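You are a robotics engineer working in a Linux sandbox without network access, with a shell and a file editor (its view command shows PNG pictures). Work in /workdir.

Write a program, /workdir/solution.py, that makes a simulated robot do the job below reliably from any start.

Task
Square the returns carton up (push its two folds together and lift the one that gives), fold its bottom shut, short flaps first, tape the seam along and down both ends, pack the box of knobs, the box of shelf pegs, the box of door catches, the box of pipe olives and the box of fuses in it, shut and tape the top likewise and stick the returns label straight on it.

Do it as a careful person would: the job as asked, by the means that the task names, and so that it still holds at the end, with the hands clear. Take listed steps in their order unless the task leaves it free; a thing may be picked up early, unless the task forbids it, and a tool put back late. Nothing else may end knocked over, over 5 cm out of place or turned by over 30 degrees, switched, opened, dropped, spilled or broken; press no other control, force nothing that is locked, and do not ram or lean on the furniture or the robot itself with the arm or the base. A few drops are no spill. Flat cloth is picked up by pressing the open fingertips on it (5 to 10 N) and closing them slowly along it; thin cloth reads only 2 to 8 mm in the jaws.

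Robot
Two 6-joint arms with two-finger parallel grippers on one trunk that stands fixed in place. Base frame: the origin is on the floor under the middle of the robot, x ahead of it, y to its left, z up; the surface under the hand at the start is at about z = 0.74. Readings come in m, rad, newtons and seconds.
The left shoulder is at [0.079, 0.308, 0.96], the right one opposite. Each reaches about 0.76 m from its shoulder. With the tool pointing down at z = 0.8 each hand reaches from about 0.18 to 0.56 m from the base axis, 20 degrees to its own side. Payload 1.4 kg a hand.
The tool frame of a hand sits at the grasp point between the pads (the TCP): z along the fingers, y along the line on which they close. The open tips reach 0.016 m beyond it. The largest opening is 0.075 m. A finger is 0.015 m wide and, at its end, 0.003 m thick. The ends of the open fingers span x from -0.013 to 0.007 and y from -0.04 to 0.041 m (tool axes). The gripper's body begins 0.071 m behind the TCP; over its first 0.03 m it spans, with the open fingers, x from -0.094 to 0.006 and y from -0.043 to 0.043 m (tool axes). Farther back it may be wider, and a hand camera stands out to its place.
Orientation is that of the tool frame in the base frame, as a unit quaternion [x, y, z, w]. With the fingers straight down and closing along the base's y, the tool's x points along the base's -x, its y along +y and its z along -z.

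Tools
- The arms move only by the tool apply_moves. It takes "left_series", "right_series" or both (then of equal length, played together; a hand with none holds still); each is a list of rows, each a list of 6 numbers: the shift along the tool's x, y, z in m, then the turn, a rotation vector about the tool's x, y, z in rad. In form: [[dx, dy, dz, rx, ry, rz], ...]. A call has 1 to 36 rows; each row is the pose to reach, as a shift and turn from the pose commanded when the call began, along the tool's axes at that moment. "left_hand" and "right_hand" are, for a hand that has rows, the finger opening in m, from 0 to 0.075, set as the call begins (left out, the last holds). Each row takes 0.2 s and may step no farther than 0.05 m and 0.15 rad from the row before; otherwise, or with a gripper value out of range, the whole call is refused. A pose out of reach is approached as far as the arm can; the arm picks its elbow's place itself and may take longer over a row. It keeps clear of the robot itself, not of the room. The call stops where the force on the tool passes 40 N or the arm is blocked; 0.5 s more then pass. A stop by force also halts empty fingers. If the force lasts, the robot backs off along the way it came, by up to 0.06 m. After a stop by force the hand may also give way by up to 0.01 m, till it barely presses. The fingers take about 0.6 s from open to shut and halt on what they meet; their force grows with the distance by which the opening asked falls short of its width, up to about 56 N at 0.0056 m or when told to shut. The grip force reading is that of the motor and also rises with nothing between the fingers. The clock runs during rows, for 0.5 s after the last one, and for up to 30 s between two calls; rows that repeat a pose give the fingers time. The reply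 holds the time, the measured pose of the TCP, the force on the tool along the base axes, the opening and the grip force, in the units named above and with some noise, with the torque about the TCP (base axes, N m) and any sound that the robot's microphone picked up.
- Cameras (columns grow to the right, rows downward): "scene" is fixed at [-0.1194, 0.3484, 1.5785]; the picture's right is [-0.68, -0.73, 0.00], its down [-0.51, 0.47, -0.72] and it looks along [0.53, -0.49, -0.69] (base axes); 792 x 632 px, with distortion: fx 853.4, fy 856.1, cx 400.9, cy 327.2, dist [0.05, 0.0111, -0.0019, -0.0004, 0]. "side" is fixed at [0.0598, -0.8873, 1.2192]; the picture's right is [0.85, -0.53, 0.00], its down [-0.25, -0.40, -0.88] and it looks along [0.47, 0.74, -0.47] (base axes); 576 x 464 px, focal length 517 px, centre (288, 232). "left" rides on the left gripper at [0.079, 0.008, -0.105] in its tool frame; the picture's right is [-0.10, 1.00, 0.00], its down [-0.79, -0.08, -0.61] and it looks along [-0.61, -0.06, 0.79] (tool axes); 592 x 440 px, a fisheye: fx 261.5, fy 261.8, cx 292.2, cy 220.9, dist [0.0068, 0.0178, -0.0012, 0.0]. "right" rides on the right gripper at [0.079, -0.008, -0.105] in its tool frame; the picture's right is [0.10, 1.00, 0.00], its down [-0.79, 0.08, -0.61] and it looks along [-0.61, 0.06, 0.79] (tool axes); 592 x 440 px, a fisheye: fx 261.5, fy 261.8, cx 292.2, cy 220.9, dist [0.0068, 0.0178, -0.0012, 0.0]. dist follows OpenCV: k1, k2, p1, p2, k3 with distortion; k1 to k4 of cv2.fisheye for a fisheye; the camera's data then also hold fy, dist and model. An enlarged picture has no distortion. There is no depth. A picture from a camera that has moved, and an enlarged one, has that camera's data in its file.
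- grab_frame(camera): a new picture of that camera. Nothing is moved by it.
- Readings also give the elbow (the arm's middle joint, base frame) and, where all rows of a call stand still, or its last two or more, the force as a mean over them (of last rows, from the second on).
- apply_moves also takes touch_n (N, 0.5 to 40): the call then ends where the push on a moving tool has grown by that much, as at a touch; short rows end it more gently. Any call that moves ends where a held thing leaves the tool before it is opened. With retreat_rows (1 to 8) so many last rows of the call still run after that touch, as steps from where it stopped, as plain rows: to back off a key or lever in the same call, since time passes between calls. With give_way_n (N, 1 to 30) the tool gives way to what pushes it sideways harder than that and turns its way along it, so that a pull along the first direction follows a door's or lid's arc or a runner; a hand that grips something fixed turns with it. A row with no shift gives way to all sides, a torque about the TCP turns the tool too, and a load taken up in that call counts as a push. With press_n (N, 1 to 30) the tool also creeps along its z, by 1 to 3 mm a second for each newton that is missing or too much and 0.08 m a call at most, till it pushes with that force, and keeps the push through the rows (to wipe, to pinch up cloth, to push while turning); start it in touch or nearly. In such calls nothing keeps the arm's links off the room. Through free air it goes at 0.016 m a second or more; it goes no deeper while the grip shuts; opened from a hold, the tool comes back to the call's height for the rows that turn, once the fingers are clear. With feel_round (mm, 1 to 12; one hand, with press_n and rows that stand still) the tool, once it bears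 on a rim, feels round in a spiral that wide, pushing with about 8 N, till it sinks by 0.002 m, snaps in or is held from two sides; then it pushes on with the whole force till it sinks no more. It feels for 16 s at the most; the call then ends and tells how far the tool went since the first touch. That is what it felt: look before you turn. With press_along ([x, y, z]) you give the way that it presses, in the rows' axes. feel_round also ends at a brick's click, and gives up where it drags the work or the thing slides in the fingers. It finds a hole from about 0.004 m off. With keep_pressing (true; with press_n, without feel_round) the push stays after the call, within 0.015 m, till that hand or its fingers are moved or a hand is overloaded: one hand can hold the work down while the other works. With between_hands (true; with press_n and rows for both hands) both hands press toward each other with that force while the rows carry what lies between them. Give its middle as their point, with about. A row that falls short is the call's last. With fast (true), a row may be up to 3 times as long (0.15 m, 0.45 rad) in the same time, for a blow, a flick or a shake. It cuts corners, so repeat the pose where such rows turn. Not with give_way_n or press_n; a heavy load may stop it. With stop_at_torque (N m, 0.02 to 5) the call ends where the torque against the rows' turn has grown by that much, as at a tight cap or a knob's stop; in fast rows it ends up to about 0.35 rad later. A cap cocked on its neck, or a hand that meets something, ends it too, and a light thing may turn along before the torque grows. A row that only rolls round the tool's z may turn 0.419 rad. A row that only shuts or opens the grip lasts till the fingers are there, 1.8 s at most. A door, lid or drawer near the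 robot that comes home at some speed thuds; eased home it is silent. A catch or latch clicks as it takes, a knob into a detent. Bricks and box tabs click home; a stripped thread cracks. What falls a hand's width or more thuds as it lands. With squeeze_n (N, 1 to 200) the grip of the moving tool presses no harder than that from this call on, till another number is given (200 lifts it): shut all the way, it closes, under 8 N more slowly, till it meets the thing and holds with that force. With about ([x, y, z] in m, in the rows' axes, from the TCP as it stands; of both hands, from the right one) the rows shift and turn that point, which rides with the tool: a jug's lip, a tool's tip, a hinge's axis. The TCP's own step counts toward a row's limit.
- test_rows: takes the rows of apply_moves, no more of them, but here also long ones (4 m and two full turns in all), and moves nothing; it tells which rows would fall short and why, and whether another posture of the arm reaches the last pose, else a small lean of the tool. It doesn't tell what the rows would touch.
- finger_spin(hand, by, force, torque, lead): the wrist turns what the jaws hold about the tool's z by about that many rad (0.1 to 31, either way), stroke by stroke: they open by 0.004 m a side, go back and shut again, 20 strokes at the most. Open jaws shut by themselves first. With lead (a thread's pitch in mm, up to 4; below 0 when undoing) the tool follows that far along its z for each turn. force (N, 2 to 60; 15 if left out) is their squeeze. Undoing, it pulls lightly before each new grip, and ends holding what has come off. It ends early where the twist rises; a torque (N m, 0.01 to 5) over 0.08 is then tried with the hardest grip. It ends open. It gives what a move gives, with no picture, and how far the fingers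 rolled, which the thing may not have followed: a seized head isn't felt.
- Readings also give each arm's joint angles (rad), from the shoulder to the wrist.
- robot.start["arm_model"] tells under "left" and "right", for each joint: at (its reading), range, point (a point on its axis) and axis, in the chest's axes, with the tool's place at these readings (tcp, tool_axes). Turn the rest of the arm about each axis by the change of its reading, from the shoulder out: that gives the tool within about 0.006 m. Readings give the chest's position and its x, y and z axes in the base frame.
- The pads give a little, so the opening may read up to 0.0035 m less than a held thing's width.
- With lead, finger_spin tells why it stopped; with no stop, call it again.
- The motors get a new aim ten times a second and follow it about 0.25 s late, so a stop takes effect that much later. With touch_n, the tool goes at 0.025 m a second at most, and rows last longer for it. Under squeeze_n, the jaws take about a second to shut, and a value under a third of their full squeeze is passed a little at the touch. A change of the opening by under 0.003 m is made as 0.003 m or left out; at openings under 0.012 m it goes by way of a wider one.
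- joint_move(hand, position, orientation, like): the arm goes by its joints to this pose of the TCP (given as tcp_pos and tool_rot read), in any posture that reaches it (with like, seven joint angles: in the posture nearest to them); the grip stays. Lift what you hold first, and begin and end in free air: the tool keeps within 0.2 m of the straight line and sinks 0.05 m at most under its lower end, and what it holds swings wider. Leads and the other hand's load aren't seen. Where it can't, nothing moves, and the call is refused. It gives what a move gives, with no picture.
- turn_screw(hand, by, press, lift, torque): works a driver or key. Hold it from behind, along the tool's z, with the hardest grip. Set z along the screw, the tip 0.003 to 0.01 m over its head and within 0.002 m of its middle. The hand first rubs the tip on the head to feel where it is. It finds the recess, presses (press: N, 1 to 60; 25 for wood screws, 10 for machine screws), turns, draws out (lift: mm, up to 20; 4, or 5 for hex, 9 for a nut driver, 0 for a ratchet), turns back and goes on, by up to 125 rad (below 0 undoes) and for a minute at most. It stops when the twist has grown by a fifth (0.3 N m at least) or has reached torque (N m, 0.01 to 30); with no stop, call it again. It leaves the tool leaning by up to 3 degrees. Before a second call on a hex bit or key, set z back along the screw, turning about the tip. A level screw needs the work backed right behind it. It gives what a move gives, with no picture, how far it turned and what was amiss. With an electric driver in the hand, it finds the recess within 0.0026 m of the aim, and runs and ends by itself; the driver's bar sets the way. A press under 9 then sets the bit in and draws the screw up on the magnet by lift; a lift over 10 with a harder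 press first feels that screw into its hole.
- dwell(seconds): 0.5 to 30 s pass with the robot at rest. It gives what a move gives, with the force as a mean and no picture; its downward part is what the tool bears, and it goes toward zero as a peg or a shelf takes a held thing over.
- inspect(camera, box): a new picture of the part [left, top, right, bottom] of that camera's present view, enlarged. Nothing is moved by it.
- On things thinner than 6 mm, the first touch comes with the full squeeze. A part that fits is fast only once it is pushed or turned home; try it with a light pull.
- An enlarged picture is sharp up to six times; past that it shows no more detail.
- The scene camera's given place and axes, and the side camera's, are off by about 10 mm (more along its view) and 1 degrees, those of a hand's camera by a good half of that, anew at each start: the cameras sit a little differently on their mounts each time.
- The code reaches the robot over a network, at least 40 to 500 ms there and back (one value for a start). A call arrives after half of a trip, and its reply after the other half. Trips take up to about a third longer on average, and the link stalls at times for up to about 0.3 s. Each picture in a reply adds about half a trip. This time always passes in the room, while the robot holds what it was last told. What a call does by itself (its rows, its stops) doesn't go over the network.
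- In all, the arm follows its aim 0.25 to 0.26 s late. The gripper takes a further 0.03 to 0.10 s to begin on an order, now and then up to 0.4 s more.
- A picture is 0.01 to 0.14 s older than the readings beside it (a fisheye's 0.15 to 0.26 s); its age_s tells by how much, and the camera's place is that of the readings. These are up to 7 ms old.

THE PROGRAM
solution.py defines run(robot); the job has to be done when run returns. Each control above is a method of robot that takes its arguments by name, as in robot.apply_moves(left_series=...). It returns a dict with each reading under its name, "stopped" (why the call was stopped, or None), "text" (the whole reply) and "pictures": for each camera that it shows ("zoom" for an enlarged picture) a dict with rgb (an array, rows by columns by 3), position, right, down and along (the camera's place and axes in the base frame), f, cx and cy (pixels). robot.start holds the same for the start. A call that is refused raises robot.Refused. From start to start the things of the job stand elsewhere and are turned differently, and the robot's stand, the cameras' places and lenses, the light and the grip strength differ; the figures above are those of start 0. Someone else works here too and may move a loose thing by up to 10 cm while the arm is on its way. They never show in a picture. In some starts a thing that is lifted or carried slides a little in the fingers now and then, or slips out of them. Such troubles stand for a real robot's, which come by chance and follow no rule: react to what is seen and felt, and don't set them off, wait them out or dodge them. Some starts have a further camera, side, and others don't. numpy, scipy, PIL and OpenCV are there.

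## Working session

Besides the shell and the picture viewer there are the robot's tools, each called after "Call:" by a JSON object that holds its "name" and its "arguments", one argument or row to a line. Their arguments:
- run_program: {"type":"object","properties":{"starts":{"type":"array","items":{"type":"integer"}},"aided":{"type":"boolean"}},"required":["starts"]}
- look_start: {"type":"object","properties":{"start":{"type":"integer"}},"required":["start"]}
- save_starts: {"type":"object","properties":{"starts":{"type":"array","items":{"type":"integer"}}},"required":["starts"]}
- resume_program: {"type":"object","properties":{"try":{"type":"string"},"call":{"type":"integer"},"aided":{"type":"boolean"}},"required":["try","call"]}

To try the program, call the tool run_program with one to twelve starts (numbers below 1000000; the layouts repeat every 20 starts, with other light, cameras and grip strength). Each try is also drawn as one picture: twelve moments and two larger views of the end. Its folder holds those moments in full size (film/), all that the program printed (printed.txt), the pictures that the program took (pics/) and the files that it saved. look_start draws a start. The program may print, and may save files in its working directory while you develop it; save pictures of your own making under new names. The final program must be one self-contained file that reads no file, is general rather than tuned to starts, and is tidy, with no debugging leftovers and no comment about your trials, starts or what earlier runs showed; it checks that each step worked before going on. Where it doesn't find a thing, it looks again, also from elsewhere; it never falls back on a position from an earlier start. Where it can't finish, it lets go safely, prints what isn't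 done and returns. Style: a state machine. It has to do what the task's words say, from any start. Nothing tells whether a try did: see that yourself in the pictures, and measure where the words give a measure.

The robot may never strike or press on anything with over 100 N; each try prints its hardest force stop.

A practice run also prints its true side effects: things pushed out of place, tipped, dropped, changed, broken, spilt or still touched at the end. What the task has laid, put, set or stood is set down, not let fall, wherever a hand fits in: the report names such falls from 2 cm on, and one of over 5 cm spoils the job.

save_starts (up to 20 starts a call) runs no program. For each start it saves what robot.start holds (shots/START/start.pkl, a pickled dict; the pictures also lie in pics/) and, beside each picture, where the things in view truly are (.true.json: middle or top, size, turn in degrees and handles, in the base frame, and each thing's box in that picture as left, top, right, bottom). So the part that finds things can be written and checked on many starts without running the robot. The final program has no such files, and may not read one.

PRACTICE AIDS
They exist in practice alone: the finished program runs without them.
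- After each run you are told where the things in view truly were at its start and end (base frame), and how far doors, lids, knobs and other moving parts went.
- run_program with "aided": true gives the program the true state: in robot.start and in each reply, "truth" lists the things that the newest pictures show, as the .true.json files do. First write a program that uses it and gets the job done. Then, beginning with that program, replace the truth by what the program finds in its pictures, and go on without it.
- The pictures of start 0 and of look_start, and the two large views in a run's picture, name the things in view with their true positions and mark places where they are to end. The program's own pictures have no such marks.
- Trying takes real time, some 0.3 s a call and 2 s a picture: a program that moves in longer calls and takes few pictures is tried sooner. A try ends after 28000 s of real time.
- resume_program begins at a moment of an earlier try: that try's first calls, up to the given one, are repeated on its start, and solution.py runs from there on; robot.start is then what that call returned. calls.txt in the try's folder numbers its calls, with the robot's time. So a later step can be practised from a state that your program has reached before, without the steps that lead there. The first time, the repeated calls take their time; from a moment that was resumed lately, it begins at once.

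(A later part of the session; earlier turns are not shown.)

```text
truly, at the start (base frame, m): returns carton middle [0.409, -0.207, 0.742], turned -64.0 degrees; box of knobs middle [0.349, 0.018, 0.758], turned 63.0 degrees; returns carton inside top [0.369, -0.227, 0.828], turned -64.0 degrees; box of shelf pegs middle [0.474, 0.02, 0.755], turned -82.0 degrees; box of door catches middle [0.501, 0.134, 0.757], turned 139.0 degrees; box of pipe olives middle [0.366, 0.197, 0.756], turned -174.0 degrees; box of fuses middle [0.621, -0.036, 0.754], turned -92.0 degrees; returns label middle [0.636, 0.101, 0.815], turned -70.0 degrees; returns carton left bottom flap middle [0.313, -0.215, 0.749], turned to 0.0 degrees (shut 90.0, open 0.0); returns carton front bottom flap middle [0.325, -0.248, 0.742], turned to 0.0 degrees (shut 90.0, open 0.0); returns carton left wall middle [0.394, -0.176, 0.749], turned to 2.0 degrees (shut 90.0, open 0.0); returns carton left top flap middle [0.475, -0.137, 0.749], turned to 0.0 degrees (shut 90.0, open 0.0); returns carton front top flap middle [0.494, -0.167, 0.742], turned to 0.0 degrees (shut 90.0, open 0.0); returns carton back bottom flap middle [0.398, -0.401, 0.752], turned to 0.0 degrees (shut 90.0, open 0.0); returns carton back wall middle [0.482, -0.361, 0.752], turned to 178.0 degrees (shut 90.0, open 0.0); returns carton right bottom flap middle [0.416, -0.431, 0.745], turned to -0.0 degrees (shut 90.0, open 0.0)
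truly, at the end (base frame, m): returns carton middle [0.409, -0.207, 0.742], turned -64.0 degrees; box of knobs middle [0.349, 0.018, 0.758], turned 63.0 degrees; returns carton inside top [0.369, -0.227, 0.828], turned -64.0 degrees; box of shelf pegs middle [0.474, 0.02, 0.755], turned -82.0 degrees; box of door catches middle [0.501, 0.134, 0.757], turned 139.0 degrees; box of pipe olives middle [0.366, 0.197, 0.756], turned -174.0 degrees; box of fuses middle [0.621, -0.036, 0.754], turned -92.0 degrees; returns label middle [0.636, 0.101, 0.815], turned -70.0 degrees; returns carton left bottom flap middle [0.313, -0.215, 0.749], turned to 0.0 degrees (shut 90.0, open 0.0); returns carton front bottom flap middle [0.325, -0.248, 0.742], turned to 0.0 degrees (shut 90.0, open 0.0); returns carton left wall middle [0.394, -0.176, 0.749], turned to 2.0 degrees (shut 90.0, open 0.0); returns carton left top flap middle [0.475, -0.137, 0.749], turned to 0.0 degrees (shut 90.0, open 0.0); returns carton front top flap middle [0.494, -0.167, 0.742], turned to 0.0 degrees (shut 90.0, open 0.0); returns carton back bottom flap middle [0.398, -0.401, 0.752], turned to 0.0 degrees (shut 90.0, open 0.0); returns carton back wall middle [0.482, -0.361, 0.752], turned to 178.0 degrees (shut 90.0, open 0.0); returns carton right bottom flap middle [0.416, -0.431, 0.745], turned to -0.0 degrees (shut 90.0, open 0.0)
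truly, parts that move: returns carton left bottom flap turns from 90 (shut) to 0 (open) degrees: 0 at the start, 0 to 0 on the way, 0 at the end; returns carton front bottom flap turns from 90 (shut) to 0 (open) degrees: 0 at the start, 0 to 0 on the way, 0 at the end; returns carton left wall turns from 90 (shut) to 0 (open) degrees: 2 at the start, 2 to 2 on the way, 2 at the end; returns carton left top flap turns from 90 (shut) to 0 (open) degrees: 0 at the start, 0 to 0 on the way, 0 at the end; returns carton front top flap turns from 90 (shut) to 0 (open) degrees: 0 at the start, 0 to 0 on the way, 0 at the end; returns carton back bottom flap turns from 90 (shut) to 0 (open) degrees: 0 at the start, 0 to 0 on the way, 0 at the end; returns carton back wall turns from 90 (shut) to 0 (open) degrees: 178 at the start, 178 to 178 on the way, 178 at the end; returns carton right bottom flap turns from 90 (shut) to 0 (open) degrees: -0 at the start, -0 to -0 on the way, -0 at the end
Traceback (most recent call last):
  File "solution.py", line 2800, in run
    try: (EXPERIMENT or Job.run)(job)
         ~~~~~~~~~~~~~~~~~~~~~~~^^^^^
  File "solution.py", line 2658, in run
    self.state = self.steps()[self.state]() or STATES[STATES.index(self.state) + 1]
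                 ~~~~~~~~~~~~~~~~~~~~~~~~^^
  File "solution.py", line 1548, in survey
    self.find_flat_carton()
    ~~~~~~~~~~~~~~~~~~~~~^^
  File "solution.py", line 1562, in find_flat_carton
    view = self.eyes.take("scene")
  File "solution.py", line 1172, in take
    self.motion.read(reply)
    ~~~~~~~~~~~~~~~~^^^^^^^
  File "solution.py", line 482, in read
    arm.read(reply)
    ~~~~~~~~^^^^^^^
  File "solution.py", line 426, in read
    R = Rotation.from_quat(reply[self.hand + "_tool_rot"]).as_matrix()
                           ~~~~~^^^^^^^^^^^^^^^^^^^^^^^^^
KeyError: 'left_tool_rot'

start 8: the program crashed; ended at 1 s after 1 calls; force stops 0; side effects: none; picture: runs/046_start8/film.png
truly, at the start (base frame, m): returns carton middle [0.531, -0.146, 0.742], turned -89.0 degrees; box of knobs middle [0.345, -0.139, 0.758], turned -49.0 degrees; returns carton inside top [0.486, -0.146, 0.828], turned -89.0 degrees; box of shelf pegs middle [0.346, 0.013, 0.755], turned -14.0 degrees; box of door catches middle [0.372, 0.133, 0.757], turned 95.0 degrees; box of pipe olives middle [0.453, 0.036, 0.756], turned -56.0 degrees; box of fuses middle [0.475, 0.164, 0.754], turned 127.0 degrees; returns label middle [0.621, 0.092, 0.815], turned -123.0 degrees; returns carton front bottom flap middle [0.437, -0.147, 0.742], turned to 0.0 degrees (shut 90.0, open 0.0); returns carton left bottom flap middle [0.441, -0.112, 0.749], turned to 0.0 degrees (shut 90.0, open 0.0); returns carton back bottom flap middle [0.439, -0.317, 0.752], turned to 0.0 degrees (shut 90.0, open 0.0); returns carton right bottom flap middle [0.443, -0.352, 0.745], turned to -0.0 degrees (shut 90.0, open 0.0); returns carton left wall middle [0.531, -0.111,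 0.749], turned to 2.0 degrees (shut 90.0, open 0.0); returns carton back wall middle [0.533, -0.316, 0.752], turned to 178.0 degrees (shut 90.0, open 0.0); returns carton right wall middle [0.533, -0.351, 0.745], turned to 2.0 degrees (shut 90.0, open 0.0); returns carton left top flap middle [0.621, -0.11, 0.749], turned to 0.0 degrees (shut 90.0, open 0.0)
truly, at the end (base frame, m): returns carton middle [0.531, -0.146, 0.742], turned -89.0 degrees; box of knobs middle [0.345, -0.139, 0.758], turned -49.0 degrees; returns carton inside top [0.486, -0.146, 0.828], turned -89.0 degrees; box of shelf pegs middle [0.346, 0.013, 0.755], turned -14.0 degrees; box of door catches middle [0.372, 0.133, 0.757], turned 95.0 degrees; box of pipe olives middle [0.453, 0.036, 0.756], turned -56.0 degrees; box of fuses middle [0.475, 0.164, 0.754], turned 127.0 degrees; returns label middle [0.621, 0.092, 0.815], turned -123.0 degrees; returns carton front bottom flap middle [0.437, -0.147, 0.742], turned to 0.0 degrees (shut 90.0, open 0.0); returns carton left bottom flap middle [0.441, -0.112, 0.749], turned to 0.0 degrees (shut 90.0, open 0.0); returns carton back bottom flap middle [0.439, -0.317, 0.752], turned to 0.0 degrees (shut 90.0, open 0.0); returns carton right bottom flap middle [0.443, -0.352, 0.745], turned to -0.0 degrees (shut 90.0, open 0.0); returns carton left wall middle [0.531, -0.111, 0.749], turned to 2.0 degrees (shut 90.0, open 0.0); returns carton back wall middle [0.533, -0.316, 0.752], turned to 178.0 degrees (shut 90.0, open 0.0); returns carton right wall middle [0.533, -0.351, 0.745], turned to 2.0 degrees (shut 90.0, open 0.0); returns carton left top flap middle [0.621, -0.11, 0.749], turned to 0.0 degrees (shut 90.0, open 0.0)
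truly, parts that move: returns carton front bottom flap turns from 90 (shut) to 0 (open) degrees: 0 at the start, 0 to 0 on the way, 0 at the end; returns carton left bottom flap turns from 90 (shut) to 0 (open) degrees: 0 at the start, 0 to 0 on the way, 0 at the end; returns carton back bottom flap turns from 90 (shut) to 0 (open) degrees: 0 at the start, 0 to 0 on the way, 0 at the end; returns carton right bottom flap turns from 90 (shut) to 0 (open) degrees: -0 at the start, -0 to -0 on the way, -0 at the end; returns carton left wall turns from 90 (shut) to 0 (open) degrees: 2 at the start, 2 to 2 on the way, 2 at the end; returns carton back wall turns from 90 (shut) to 0 (open) degrees: 178 at the start, 178 to 178 on the way, 178 at the end; returns carton right wall turns from 90 (shut) to 0 (open) degrees: 2 at the start, 2 to 2 on the way, 2 at the end; returns carton left top flap turns from 90 (shut) to 0 (open) degrees: 0 at the start, 0 to 0 on the way, 0 at the end
Traceback (most recent call last):
  File "solution.py", line 2800, in run
    try: (EXPERIMENT or Job.run)(job)
         ~~~~~~~~~~~~~~~~~~~~~~~^^^^^
  File "solution.py", line 2658, in run
    self.state = self.steps()[self.state]() or STATES[STATES.index(self.state) + 1]
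                 ~~~~~~~~~~~~~~~~~~~~~~~~^^
  File "solution.py", line 1548, in survey
    self.find_flat_carton()
    ~~~~~~~~~~~~~~~~~~~~~^^
  File "solution.py", line 1562, in find_flat_carton
    view = self.eyes.take("scene")
  File "solution.py", line 1172, in take
    self.motion.read(reply)
    ~~~~~~~~~~~~~~~~^^^^^^^
  File "solution.py", line 482, in read
    arm.read(reply)
    ~~~~~~~~^^^^^^^
  File "solution.py", line 426, in read
    R = Rotation.from_quat(reply[self.hand + "_tool_rot"]).as_matrix()
                           ~~~~~^^^^^^^^^^^^^^^^^^^^^^^^^
KeyError: 'left_tool_rot'

start 29: the program crashed; ended at 1 s after 1 calls; force stops 0; side effects: none; picture: runs/046_start29/film.png
truly, at the start (base frame, m): returns carton middle [0.443, -0.173, 0.742], turned -94.0 degrees; box of knobs middle [0.452, 0.019, 0.758], turned 102.0 degrees; returns carton inside top [0.398, -0.17, 0.828], turned -94.0 degrees; box of shelf pegs middle [0.37, 0.151, 0.755], turned 1.0 degrees; box of door catches middle [0.395, 0.24, 0.757], turned 126.0 degrees; box of pipe olives middle [0.707, -0.035, 0.756], turned 94.0 degrees; box of fuses middle [0.623, 0.043, 0.754], turned -170.0 degrees; returns label middle [0.567, 0.215, 0.815], turned -95.0 degrees; returns carton left bottom flap middle [0.356, -0.132, 0.749], turned to 0.0 degrees (shut 90.0, open 0.0); returns carton front bottom flap middle [0.349, -0.166, 0.742], turned to 0.0 degrees (shut 90.0, open 0.0); returns carton left wall middle [0.445, -0.138, 0.749], turned to 2.0 degrees (shut 90.0, open 0.0); returns carton back bottom flap middle [0.337, -0.336, 0.752], turned to 0.0 degrees (shut 90.0, open 0.0); returns carton left top flap middle [0.535, -0.145, 0.749],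 turned to 0.0 degrees (shut 90.0, open 0.0); returns carton right bottom flap middle [0.338, -0.371, 0.745], turned to -0.0 degrees (shut 90.0, open 0.0); returns carton back wall middle [0.431, -0.343, 0.752], turned to 178.0 degrees (shut 90.0, open 0.0); returns carton front top flap middle [0.536, -0.18, 0.742], turned to 0.0 degrees (shut 90.0, open 0.0)
truly, at the end (base frame, m): returns carton middle [0.443, -0.173, 0.742], turned -94.0 degrees; box of knobs middle [0.452, 0.019, 0.758], turned 102.0 degrees; returns carton inside top [0.398, -0.17, 0.828], turned -94.0 degrees; box of shelf pegs middle [0.37, 0.151, 0.755], turned 1.0 degrees; box of door catches middle [0.395, 0.24, 0.757], turned 126.0 degrees; box of pipe olives middle [0.707, -0.035, 0.756], turned 94.0 degrees; box of fuses middle [0.623, 0.043, 0.754], turned -170.0 degrees; returns label middle [0.567, 0.215, 0.815], turned -95.0 degrees; returns carton left bottom flap middle [0.356, -0.132, 0.749], turned to 0.0 degrees (shut 90.0, open 0.0); returns carton front bottom flap middle [0.349, -0.166, 0.742], turned to 0.0 degrees (shut 90.0, open 0.0); returns carton left wall middle [0.445, -0.138, 0.749], turned to 2.0 degrees (shut 90.0, open 0.0); returns carton back bottom flap middle [0.337, -0.336, 0.752], turned to 0.0 degrees (shut 90.0, open 0.0); returns carton left top flap middle [0.535, -0.145, 0.749], turned to 0.0 degrees (shut 90.0, open 0.0); returns carton right bottom flap middle [0.338, -0.371, 0.745], turned to -0.0 degrees (shut 90.0, open 0.0); returns carton front top flap middle [0.536, -0.18, 0.742], turned to 0.0 degrees (shut 90.0, open 0.0); returns carton back wall middle [0.431, -0.343, 0.752], turned to 178.0 degrees (shut 90.0, open 0.0)
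truly, parts that move: returns carton left bottom flap turns from 90 (shut) to 0 (open) degrees: 0 at the start, 0 to 0 on the way, 0 at the end; returns carton front bottom flap turns from 90 (shut) to 0 (open) degrees: 0 at the start, 0 to 0 on the way, 0 at the end; returns carton left wall turns from 90 (shut) to 0 (open) degrees: 2 at the start, 2 to 2 on the way, 2 at the end; returns carton back bottom flap turns from 90 (shut) to 0 (open) degrees: 0 at the start, 0 to 0 on the way, 0 at the end; returns carton left top flap turns from 90 (shut) to 0 (open) degrees: 0 at the start, 0 to 0 on the way, 0 at the end; returns carton right bottom flap turns from 90 (shut) to 0 (open) degrees: -0 at the start, -0 to -0 on the way, -0 at the end; returns carton back wall turns from 90 (shut) to 0 (open) degrees: 178 at the start, 178 to 178 on the way, 178 at the end; returns carton front top flap turns from 90 (shut) to 0 (open) degrees: 0 at the start, 0 to 0 on the way, 0 at the end
Traceback (most recent call last):
  File "solution.py", line 2800, in run
    try: (EXPERIMENT or Job.run)(job)
         ~~~~~~~~~~~~~~~~~~~~~~~^^^^^
  File "solution.py", line 2658, in run
    self.state = self.steps()[self.state]() or STATES[STATES.index(self.state) + 1]
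                 ~~~~~~~~~~~~~~~~~~~~~~~~^^
  File "solution.py", line 1548, in survey
    self.find_flat_carton()
    ~~~~~~~~~~~~~~~~~~~~~^^
  File "solution.py", line 1562, in find_flat_carton
    view = self.eyes.take("scene")
  File "solution.py", line 1172, in take
    self.motion.read(reply)
    ~~~~~~~~~~~~~~~~^^^^^^^
  File "solution.py", line 482, in read
    arm.read(reply)
    ~~~~~~~~^^^^^^^
  File "solution.py", line 426, in read
    R = Rotation.from_quat(reply[self.hand + "_tool_rot"]).as_matrix()
                           ~~~~~^^^^^^^^^^^^^^^^^^^^^^^^^
KeyError: 'left_tool_rot'
```

```bash
cd /workdir && wc -l src/*.py && cat mk.sh tr.sh
```

```text
   281 src/a_geom.py
   112 src/b_room.py
   251 src/c_motion.py
   220 src/d_things.py
   244 src/e_sight.py
   172 src/f_eyes.py
   246 src/g_bench.py
   128 src/h_survey.py
   193 src/i_boxes.py
   418 src/j_carton.py
   243 src/k_tape.py
   100 src/l_label.py
   118 src/m_job.py
    76 src/z_dev.py
  2802 total
#!/bin/bash
# mk.sh ['python lines to append']  -> solution.py = library + dev helpers + settings
cd /workdir; cat src/*.py > solution.py; printf '%s\n' "$@" >> solution.py; python3 -m py_compile solution.py
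#!/bin/bash
# tr.sh [run] [tail lines] : dev trace of a run
d=$(ls -dt /workdir/runs/${1}* | head -1); tail -n ${2:-40} $d/trace.txt | cut -c1-${3:-210}
```

```bash
cd /workdir && cat src/a_geom.py src/b_room.py
```

```text
"""Makes up the returns carton, packs it, tapes it shut and labels it.

The job is a state machine (class Job, at the end). Each state looks, acts and checks its result.
"""
import enum
import math
import pickle, re, os, glob, time  # DEV

import cv2
import numpy as np
from scipy import ndimage
from scipy.spatial.transform import Rotation


class Trouble(Exception):
    """A step did not work."""


def note(*a):  # DEV
    with open("trace.txt", "a") as f:  # DEV
        print(*a, file=f)  # DEV


# ----------------------------------------------------------------------------
# Geometry. A pose is a 4x4 matrix in the base frame. Most functions also take arrays of their arguments.
# ----------------------------------------------------------------------------
X, Y, Z = np.eye(3)
NOWHERE = np.zeros(3)
rad = np.radians
deg = np.degrees


def vec(*a):
    return np.stack(np.broadcast_arrays(*a), -1).astype(float)


def times(s, v):
    """Vectors v scaled by numbers s."""
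    return np.asarray(s, float)[..., None] * v


def norm(v):
    return np.linalg.norm(v, axis=-1)


def unit(v):
    return times(1 / (norm(v) + 1e-12), v)


def dot(a, b):
    return np.sum(np.multiply(a, b), -1)


def wrap(a, period=2 * math.pi):
    return (a + period / 2) % period - period / 2


def heading(yaw):
    return vec(np.cos(yaw), np.sin(yaw), 0)


def yaw_of(v):
    return np.arctan2(v[..., 1], v[..., 0])


def choices(*options):
    """Every combination of some lists of numbers, as one column for each list."""
    return [column.reshape(-1, 1) for column in np.meshgrid(*options, indexing="ij")]


def rot(axis, angle=1.0):
    """The rotation matrix of the rotation vector axis * angle."""
    v = times(angle, np.asarray(axis, float))
    return Rotation.from_rotvec(v.reshape(-1, 3)).as_matrix().reshape(*v.shape, 3)


def rotvec(R):
    return Rotation.from_matrix(R.reshape(-1, 3, 3)).as_rotvec().reshape(R.shape[:-1])


def columns(*vectors):
    return np.stack(np.broadcast_arrays(*vectors), -1)


def pose(p=NOWHERE, R=np.eye(3)):
    p = np.asarray(p, float)
    T = np.zeros(np.broadcast_shapes(p.shape[:-1], R.shape[:-2]) + (4, 4))
    T[..., :3, :3], T[..., :3, 3], T[..., 3, 3] = R, p, 1
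    return T


def origin(T):
    return T[..., :3, 3]


def axis(T, i):
    return T[..., :3, i]


def along(T, v):
    """Directions given in the frame T, in T's parent frame."""
    return (T[..., :3, :3] @ np.asarray(v, float)[..., None])[..., 0]


def at(T, p):
    """Points given in the frame T, in T's parent frame."""
    return along(T, p) + origin(T)


def inv(T):
    R = np.swapaxes(T[..., :3, :3], -1, -2)
    return pose(-along(R, origin(T)), R)


def lying(x, y, z, yaw):
    return pose(vec(x, y, z), rot(Z, yaw))


def level(T, z):
    """A pose set level at some height, with the heading of its x."""
    return lying(*origin(T)[:2], z, yaw_of(axis(T, 0)))


def shifted(T, d):
    return pose(origin(T) + d, T[..., :3, :3])


def raised(T, height):
    return shifted(T, times(height, Z))


def backed(T, by):
    """A tool drawn back along its fingers."""
    return shifted(T, -times(by, axis(T, 2)))


def nudged(T, by):
    """A pose shifted by three numbers and turned about its origin by three more, all along the base's axes."""
    return pose(origin(T) + by[:3], rot(by[3:6]) @ T[..., :3, :3])


def between(A, B, s):
    turn = rotvec((inv(A) @ B)[..., :3, :3])
    return pose(origin(A) + times(s, origin(B) - origin(A)), A[..., :3, :3] @ rot(turn, s))


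def gap(A, B):
    """Distance and angle between poses."""
    c = (np.sum(A[..., :3, :3] * B[..., :3, :3], (-1, -2)) - 1) / 2
    return norm(origin(A) - origin(B)), np.arccos(np.clip(c, -1, 1))


def chained(*poses):
    """Poses and rows of poses, as one row. With columns of choices, one row for each choice."""
    poses = [T if T.ndim > 2 else T[None] for T in poses]
    lead = np.broadcast_shapes(*(T.shape[:-3] for T in poses))
    return np.concatenate([np.broadcast_to(T, lead + T.shape[-3:]) for T in poses], -3)


def axes(z, x=None, y=None):
    """Tool axes with the fingers along z and x (or y) as near as can be to the one given."""
    z = unit(z)
    y = unit(np.cross(z, np.cross(y, z) if x is None else x))
    return columns(np.cross(y, z), y, z)


def aimed(yaw, lean, roll=0.0):
    """Tool axes that point down, lean out toward yaw and are rolled about the fingers."""
    return rot(Z, yaw) @ rot(Y, math.pi - lean) @ rot(Z, roll)


# ----------------------------------------------------------------------------
# The arms' kinematics. Joints: yaw, shoulder, elbow, wrist pitch, wrist yaw, roll,
# counted alike for both arms.
# ----------------------------------------------------------------------------
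HANDS = ("left", "right")
OTHER = {"left": "right", "right": "left"}
SHOULDER = {"left": vec(0.06, 0.3, 0.96), "right": vec(0.06, -0.3, 0.96)}
SHOULDER_OUT, UPPER_ARM, FOREARM, FOREARM_BEND, WRIST_LINK = 0.02, 0.264, 0.2522, 0.2401, 0.074
WRIST_TO_TCP = vec(0.044, 0, 0.1663)
JOINT_LOW = vec(-2.58, -1.535, 0.34, -1.535, -1.42, -2.059)
JOINT_HIGH = vec(2.58, 2.059, 3.054, 1.535, 1.42, 2.059)
STIFFNESS = vec(80, 80, 80, 10, 10, 10)
FRICTION_LAG = vec(4, 10, 10, 7, 7, 5) / 1000
OPEN = 0.075
TIP = vec(0, 0, 0.016)
HAND_CAMERA = pose((0.079, 0, -0.105), axes(vec(-0.61, 0, 0.79), x=Y))

HAND_BALLS = np.array([(-0.044, 0, -0.166, 0.036), (-0.044, 0, -0.128, 0.034), (-0.044, 0, -0.092, 0.036),
                       (0.085, 0, -0.115, 0.022), (0.05, 0, -0.11, 0.011), (0.02, 0, -0.105, 0.011)]
                      + [(x, y, -0.083, 0.02) for x in (-0.076, -0.012) for y in (-0.026, 0.026)])
FINGER_BALLS = np.repeat([(-0.052, 0.01, -0.056, 0.018), (-0.032, 0.008, -0.036, 0.014), (-0.01, 0.01, -0.052, 0.016),
                          (-0.008, 0.007, -0.026, 0.012), (-0.006, 0.004, -0.006, 0.009), (-0.003, 0.002, 0.009, 0.007)],
                         2, axis=0)
UPPER, FORE, BODY, CAMERA, FINGERS, TIPS = (slice(*s) for s in ((0, 6), (6, 11), (13, 23), (16, 19), (23, 35), (29, 35)))
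NO_BALLS = np.zeros((0, 4))


class Linkage:
    """Where an arm truly is for its joints' readings. Its errors are those of its stand (a shift and a tilt),
    of its six readings, and of its camera's mount (a shift and a turn along the tool's axes)."""

    def __init__(self, hand, errors=np.zeros(17)):
        self.base = pose(SHOULDER[hand] + errors[:3], rot((*errors[3:5], 0)))
        self.offset, self.mount = errors[5:11], errors[11:]

    def chain(self, Q):
        """A point on each joint's axis, the axes, and the tool's pose."""
        q = np.moveaxis(Q + self.offset, -1, 0)
        B = self.base[:3, :3]
        out, across, up = heading(q[0]) @ B.T, heading(q[0] + math.pi / 2) @ B.T, B[:, 2]

        def link(angle):
            return times(np.sin(angle), out) + times(np.cos(angle), up)

        pitch = q[1] + q[2] + q[3]
        shoulder = origin(self.base) + SHOULDER_OUT * out
        elbow = shoulder + UPPER_ARM * link(q[1])
        wrist = elbow + FOREARM * link(q[1] + q[2] - FOREARM_BEND)
        ahead, under = link(pitch), link(pitch + math.pi / 2)
        centre = wrist + WRIST_LINK * ahead
        z = times(np.cos(q[4]), ahead) - times(np.sin(q[4]), across)
        side = np.cross(z, under)
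        x = times(np.cos(q[5]), under) + times(np.sin(q[5]), side)
        R = columns(x, np.cross(z, x), z)
        points = np.stack(np.broadcast_arrays(origin(self.base), shoulder, elbow, wrist, centre, centre), -2)
        turns = np.stack(np.broadcast_arrays(up, across, across, across, under, z), -2)
        return points, turns, pose(centre + R @ WRIST_TO_TCP, R)

    def forward(self, Q):
        return self.chain(Q)[2]

    def torques(self, Q, wrench):
        """The joints' torques for a force and a torque at the TCP."""
        points, turns, T = self.chain(Q)
        force, torque = wrench[..., None, :3], wrench[..., None, 3:]
        return dot(turns, torque + np.cross(origin(T)[..., None, :] - points, force))

    def inverse(self, T):
        """Elbow-up readings for a tool pose, and how far (rad) they stay from their limits."""
        T = inv(self.base) @ T
        cx, cy, cz = np.moveaxis(at(T, -WRIST_TO_TCP), -1, 0)
        yaw = np.arctan2(cy, cx)
        out = times(np.cos(yaw), T[..., 0, :3]) + times(np.sin(yaw), T[..., 1, :3])
        across = times(np.cos(yaw), T[..., 1, :3]) - times(np.sin(yaw), T[..., 0, :3])
        pitch = (np.arctan2(out[..., 2], T[..., 2, 2]) + 0.5) % (2 * math.pi) - 0.5
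        r = np.hypot(cx, cy) - SHOULDER_OUT - WRIST_LINK * np.sin(pitch)
        h = cz - WRIST_LINK * np.cos(pitch)
        cos_bend = (r * r + h * h - UPPER_ARM ** 2 - FOREARM ** 2) / (2 * UPPER_ARM * FOREARM)
        bend = np.arccos(np.clip(cos_bend, -1, 1))
        upper = np.arctan2(r, h) - np.arctan2(FOREARM * np.sin(bend), UPPER_ARM + FOREARM * np.cos(bend))
        Q = vec(yaw, upper, bend + FOREARM_BEND, pitch - upper - bend - FOREARM_BEND,
                np.arcsin(np.clip(-across[..., 2], -1, 1)), np.arctan2(across[..., 0], across[..., 1])) - self.offset
        spare = np.minimum(Q - JOINT_LOW, JOINT_HIGH - Q)
        spare[..., 2] = np.minimum(spare[..., 2], 4 * (0.995 - cos_bend))
        return Q, spare.min(-1)

    def camera(self, Q, mounted=HAND_CAMERA):
        return self.forward(Q) @ nudged(mounted, self.mount)

    def balls(self, Q, width, held=NO_BALLS):
        """Middles and radii of the balls that stand for the arm and for what it holds."""
        points, turns, T = self.chain(Q)
        shoulder, elbow, wrist, centre = np.moveaxis(points[..., 1:5, :], -2, 0)
        under = turns[..., 4, :]
        fingers = FINGER_BALLS + (0, width / 2, 0, 0)
        fingers[1::2, 1] *= -1
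        tool = np.vstack([HAND_BALLS, fingers, held])
        arm = [shoulder + (elbow - shoulder) * s for s in np.linspace(0, 1, 6)]
        arm += [elbow + (wrist - elbow) * s for s in np.linspace(0.2, 1, 5)]
        arm += [centre - 0.062 * under, (wrist + centre) / 2 - 0.03 * under]
        middles = [np.stack(arm, -2), origin(T)[..., None, :] + tool[:, :3] @ np.swapaxes(T[..., :3, :3], -1, -2)]
        return np.concatenate(middles, -2), np.concatenate([[0.042] * 6, [0.038] * 5, [0.036] * 2, tool[:, 3]])


AS_READ = {hand: Linkage(hand) for hand in HANDS}


def tip_at(p, R):
    """The tool's pose with its fingertips at p."""
    return pose(p - R @ TIP, R)


# ----------------------------------------------------------------------------
# Keeping clear. The arms are chains of balls, the things in the room are blocks.
# ----------------------------------------------------------------------------
TABLE = 0.74


def block(T, *size):
    """A block round the origin of T."""
    return T, vec(*size) / 2


def corners(blocks):
    signs = np.hstack(choices(*[(-1, 1)] * 3))
    return np.concatenate([at(T, signs * half) for T, half in blocks])


def spread(blocks):
    """Twenty-five points across the middle of each block."""
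    return np.concatenate([at(T, np.hstack(choices(*[np.linspace(-1, 1, 5)] * 2, [0])) * half) for T, half in blocks])


FIXTURES = {"robot": [block(pose((0.03, 0, 0.6)), 0.265, 0.92, 0.6), block(pose((-0.05, 0, 1.2)), 0.1, 0.1, 1)],
            "table": [block(pose((0.7, 0, TABLE - 0.1)), 1.2, 3, 0.2)]}


def off_blocks(P, blocks):
    """Distance from points to the nearest of some blocks, below zero inside."""
    flat = P.reshape(-1, 3).T
    least = np.full(flat.shape[1], 1.0)
    for T, half in blocks:
        d = np.abs(T[:3, :3].T @ (flat - T[:3, 3:])) - half[:, None]
        out = np.maximum(d, 0)
        least = np.minimum(least, np.sqrt((out * out).sum(0)) + np.minimum(d.max(0), 0))
    return least.reshape(P.shape[:-1])


def off_balls(P, radii, middles, sizes):
    """For each posture, the least gap between two sets of balls."""
    square = dot(P, P)[..., None] + dot(middles, middles)[..., None, :] - 2 * P @ np.swapaxes(middles, -1, -2)
    return (np.sqrt(np.maximum(square, 0)) - radii[:, None] - sizes).min((-1, -2))


def gaps_of(balls, solid, touched=(), gripped=(), other=None):
    """The least gap of an arm in each posture, to itself, to blocks and to other balls. The fingertips and
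    what they hold may meet the blocks that are touched, the whole fingers those that are gripped."""
    P, radii = balls
    first = FORE.start - 3
    least = off_balls(P[..., BODY.start:, :], radii[BODY.start:], P[..., :4, :], radii[:4])
    for blocks, last in ((solid, None), (touched, TIPS.start), (gripped, FINGERS.start)):
        if len(blocks):
            least = np.minimum(least, (off_blocks(P[..., first:last, :], blocks) - radii[first:last]).min(-1))
    if len(radii) > FINGERS.stop:
        held, arm = slice(FINGERS.stop, None), slice(FORE.stop)
        least = np.minimum(least, off_balls(P[..., held, :], radii[held], P[..., arm, :], radii[arm]))
    if other is not None:
        least = np.minimum(least, off_balls(P, radii, *other))
    return least


def joint_line(a, b, step=0.04):
    return np.linspace(a, b, 2 + int(np.abs(b - a).max() / step))


def joint_distance(a, b):
    return norm((a - b) * (1, 1, 0.8, 0.5, 0.4, 0.25))


def route(start, goal, gaps, margin):
    """Postures along a way through joint space that keeps the margin, but for near its two ends; or None."""
    ends = np.array([start, goal])
    at_ends = np.minimum(gaps(ends) - 0.002, margin)
    rng = np.random.default_rng(0)

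    def free(a, b):
        Q = joint_line(a, b)
        need = np.minimum(margin, (at_ends + 0.06 * joint_distance(Q[:, None], ends)).min(1))
        return bool((gaps(Q) >= need).all())

    def branch(tree, i):
        return [] if i < 0 else branch(tree, tree[1][i]) + [tree[0][i]]

    def shortened(way):
        for _ in range(40):
            if len(way) < 3:
                break
            i, j = np.sort(rng.choice(len(way) - 1, 2, replace=False))
            a, b = (way[k] + (way[k + 1] - way[k]) * rng.choice([0, rng.random(), 1]) for k in (i, j))
            if free(a, b):
                way = way[:i + 1] + [a, b] + way[j + 1:]
                way = [q for k, q in enumerate(way) if k == 0 or joint_distance(q, way[k - 1]) > 1e-9]
        return np.concatenate([[start]] + [joint_line(a, b)[1:] for a, b in zip(way, way[1:])])

    if free(start, goal):
        return joint_line(start, goal)
    trees = [([start], [-1]), ([goal], [-1])]
    for turn in range(900):
        grown, other = trees[turn % 2], trees[1 - turn % 2]
        wish = ends[rng.integers(2)] + rng.normal(size=6) * rng.choice([0.15, 0.4, 0.9])
        wish = np.clip(wish, JOINT_LOW + 0.08, JOINT_HIGH - 0.08)
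        i = int(np.argmin(joint_distance(np.array(grown[0]), wish)))
        new = grown[0][i] + (wish - grown[0][i]) * min(1.0, 0.4 / joint_distance(wish, grown[0][i]))
        if not free(grown[0][i], new):
            continue
        grown[0].append(new)
        grown[1].append(i)
        j = int(np.argmin(joint_distance(np.array(other[0]), new)))
        if free(new, other[0][j]):
            way = branch(grown, len(grown[0]) - 1) + branch(other, j)[::-1]
            return shortened(way if turn % 2 == 0 else way[::-1])
    return None
```

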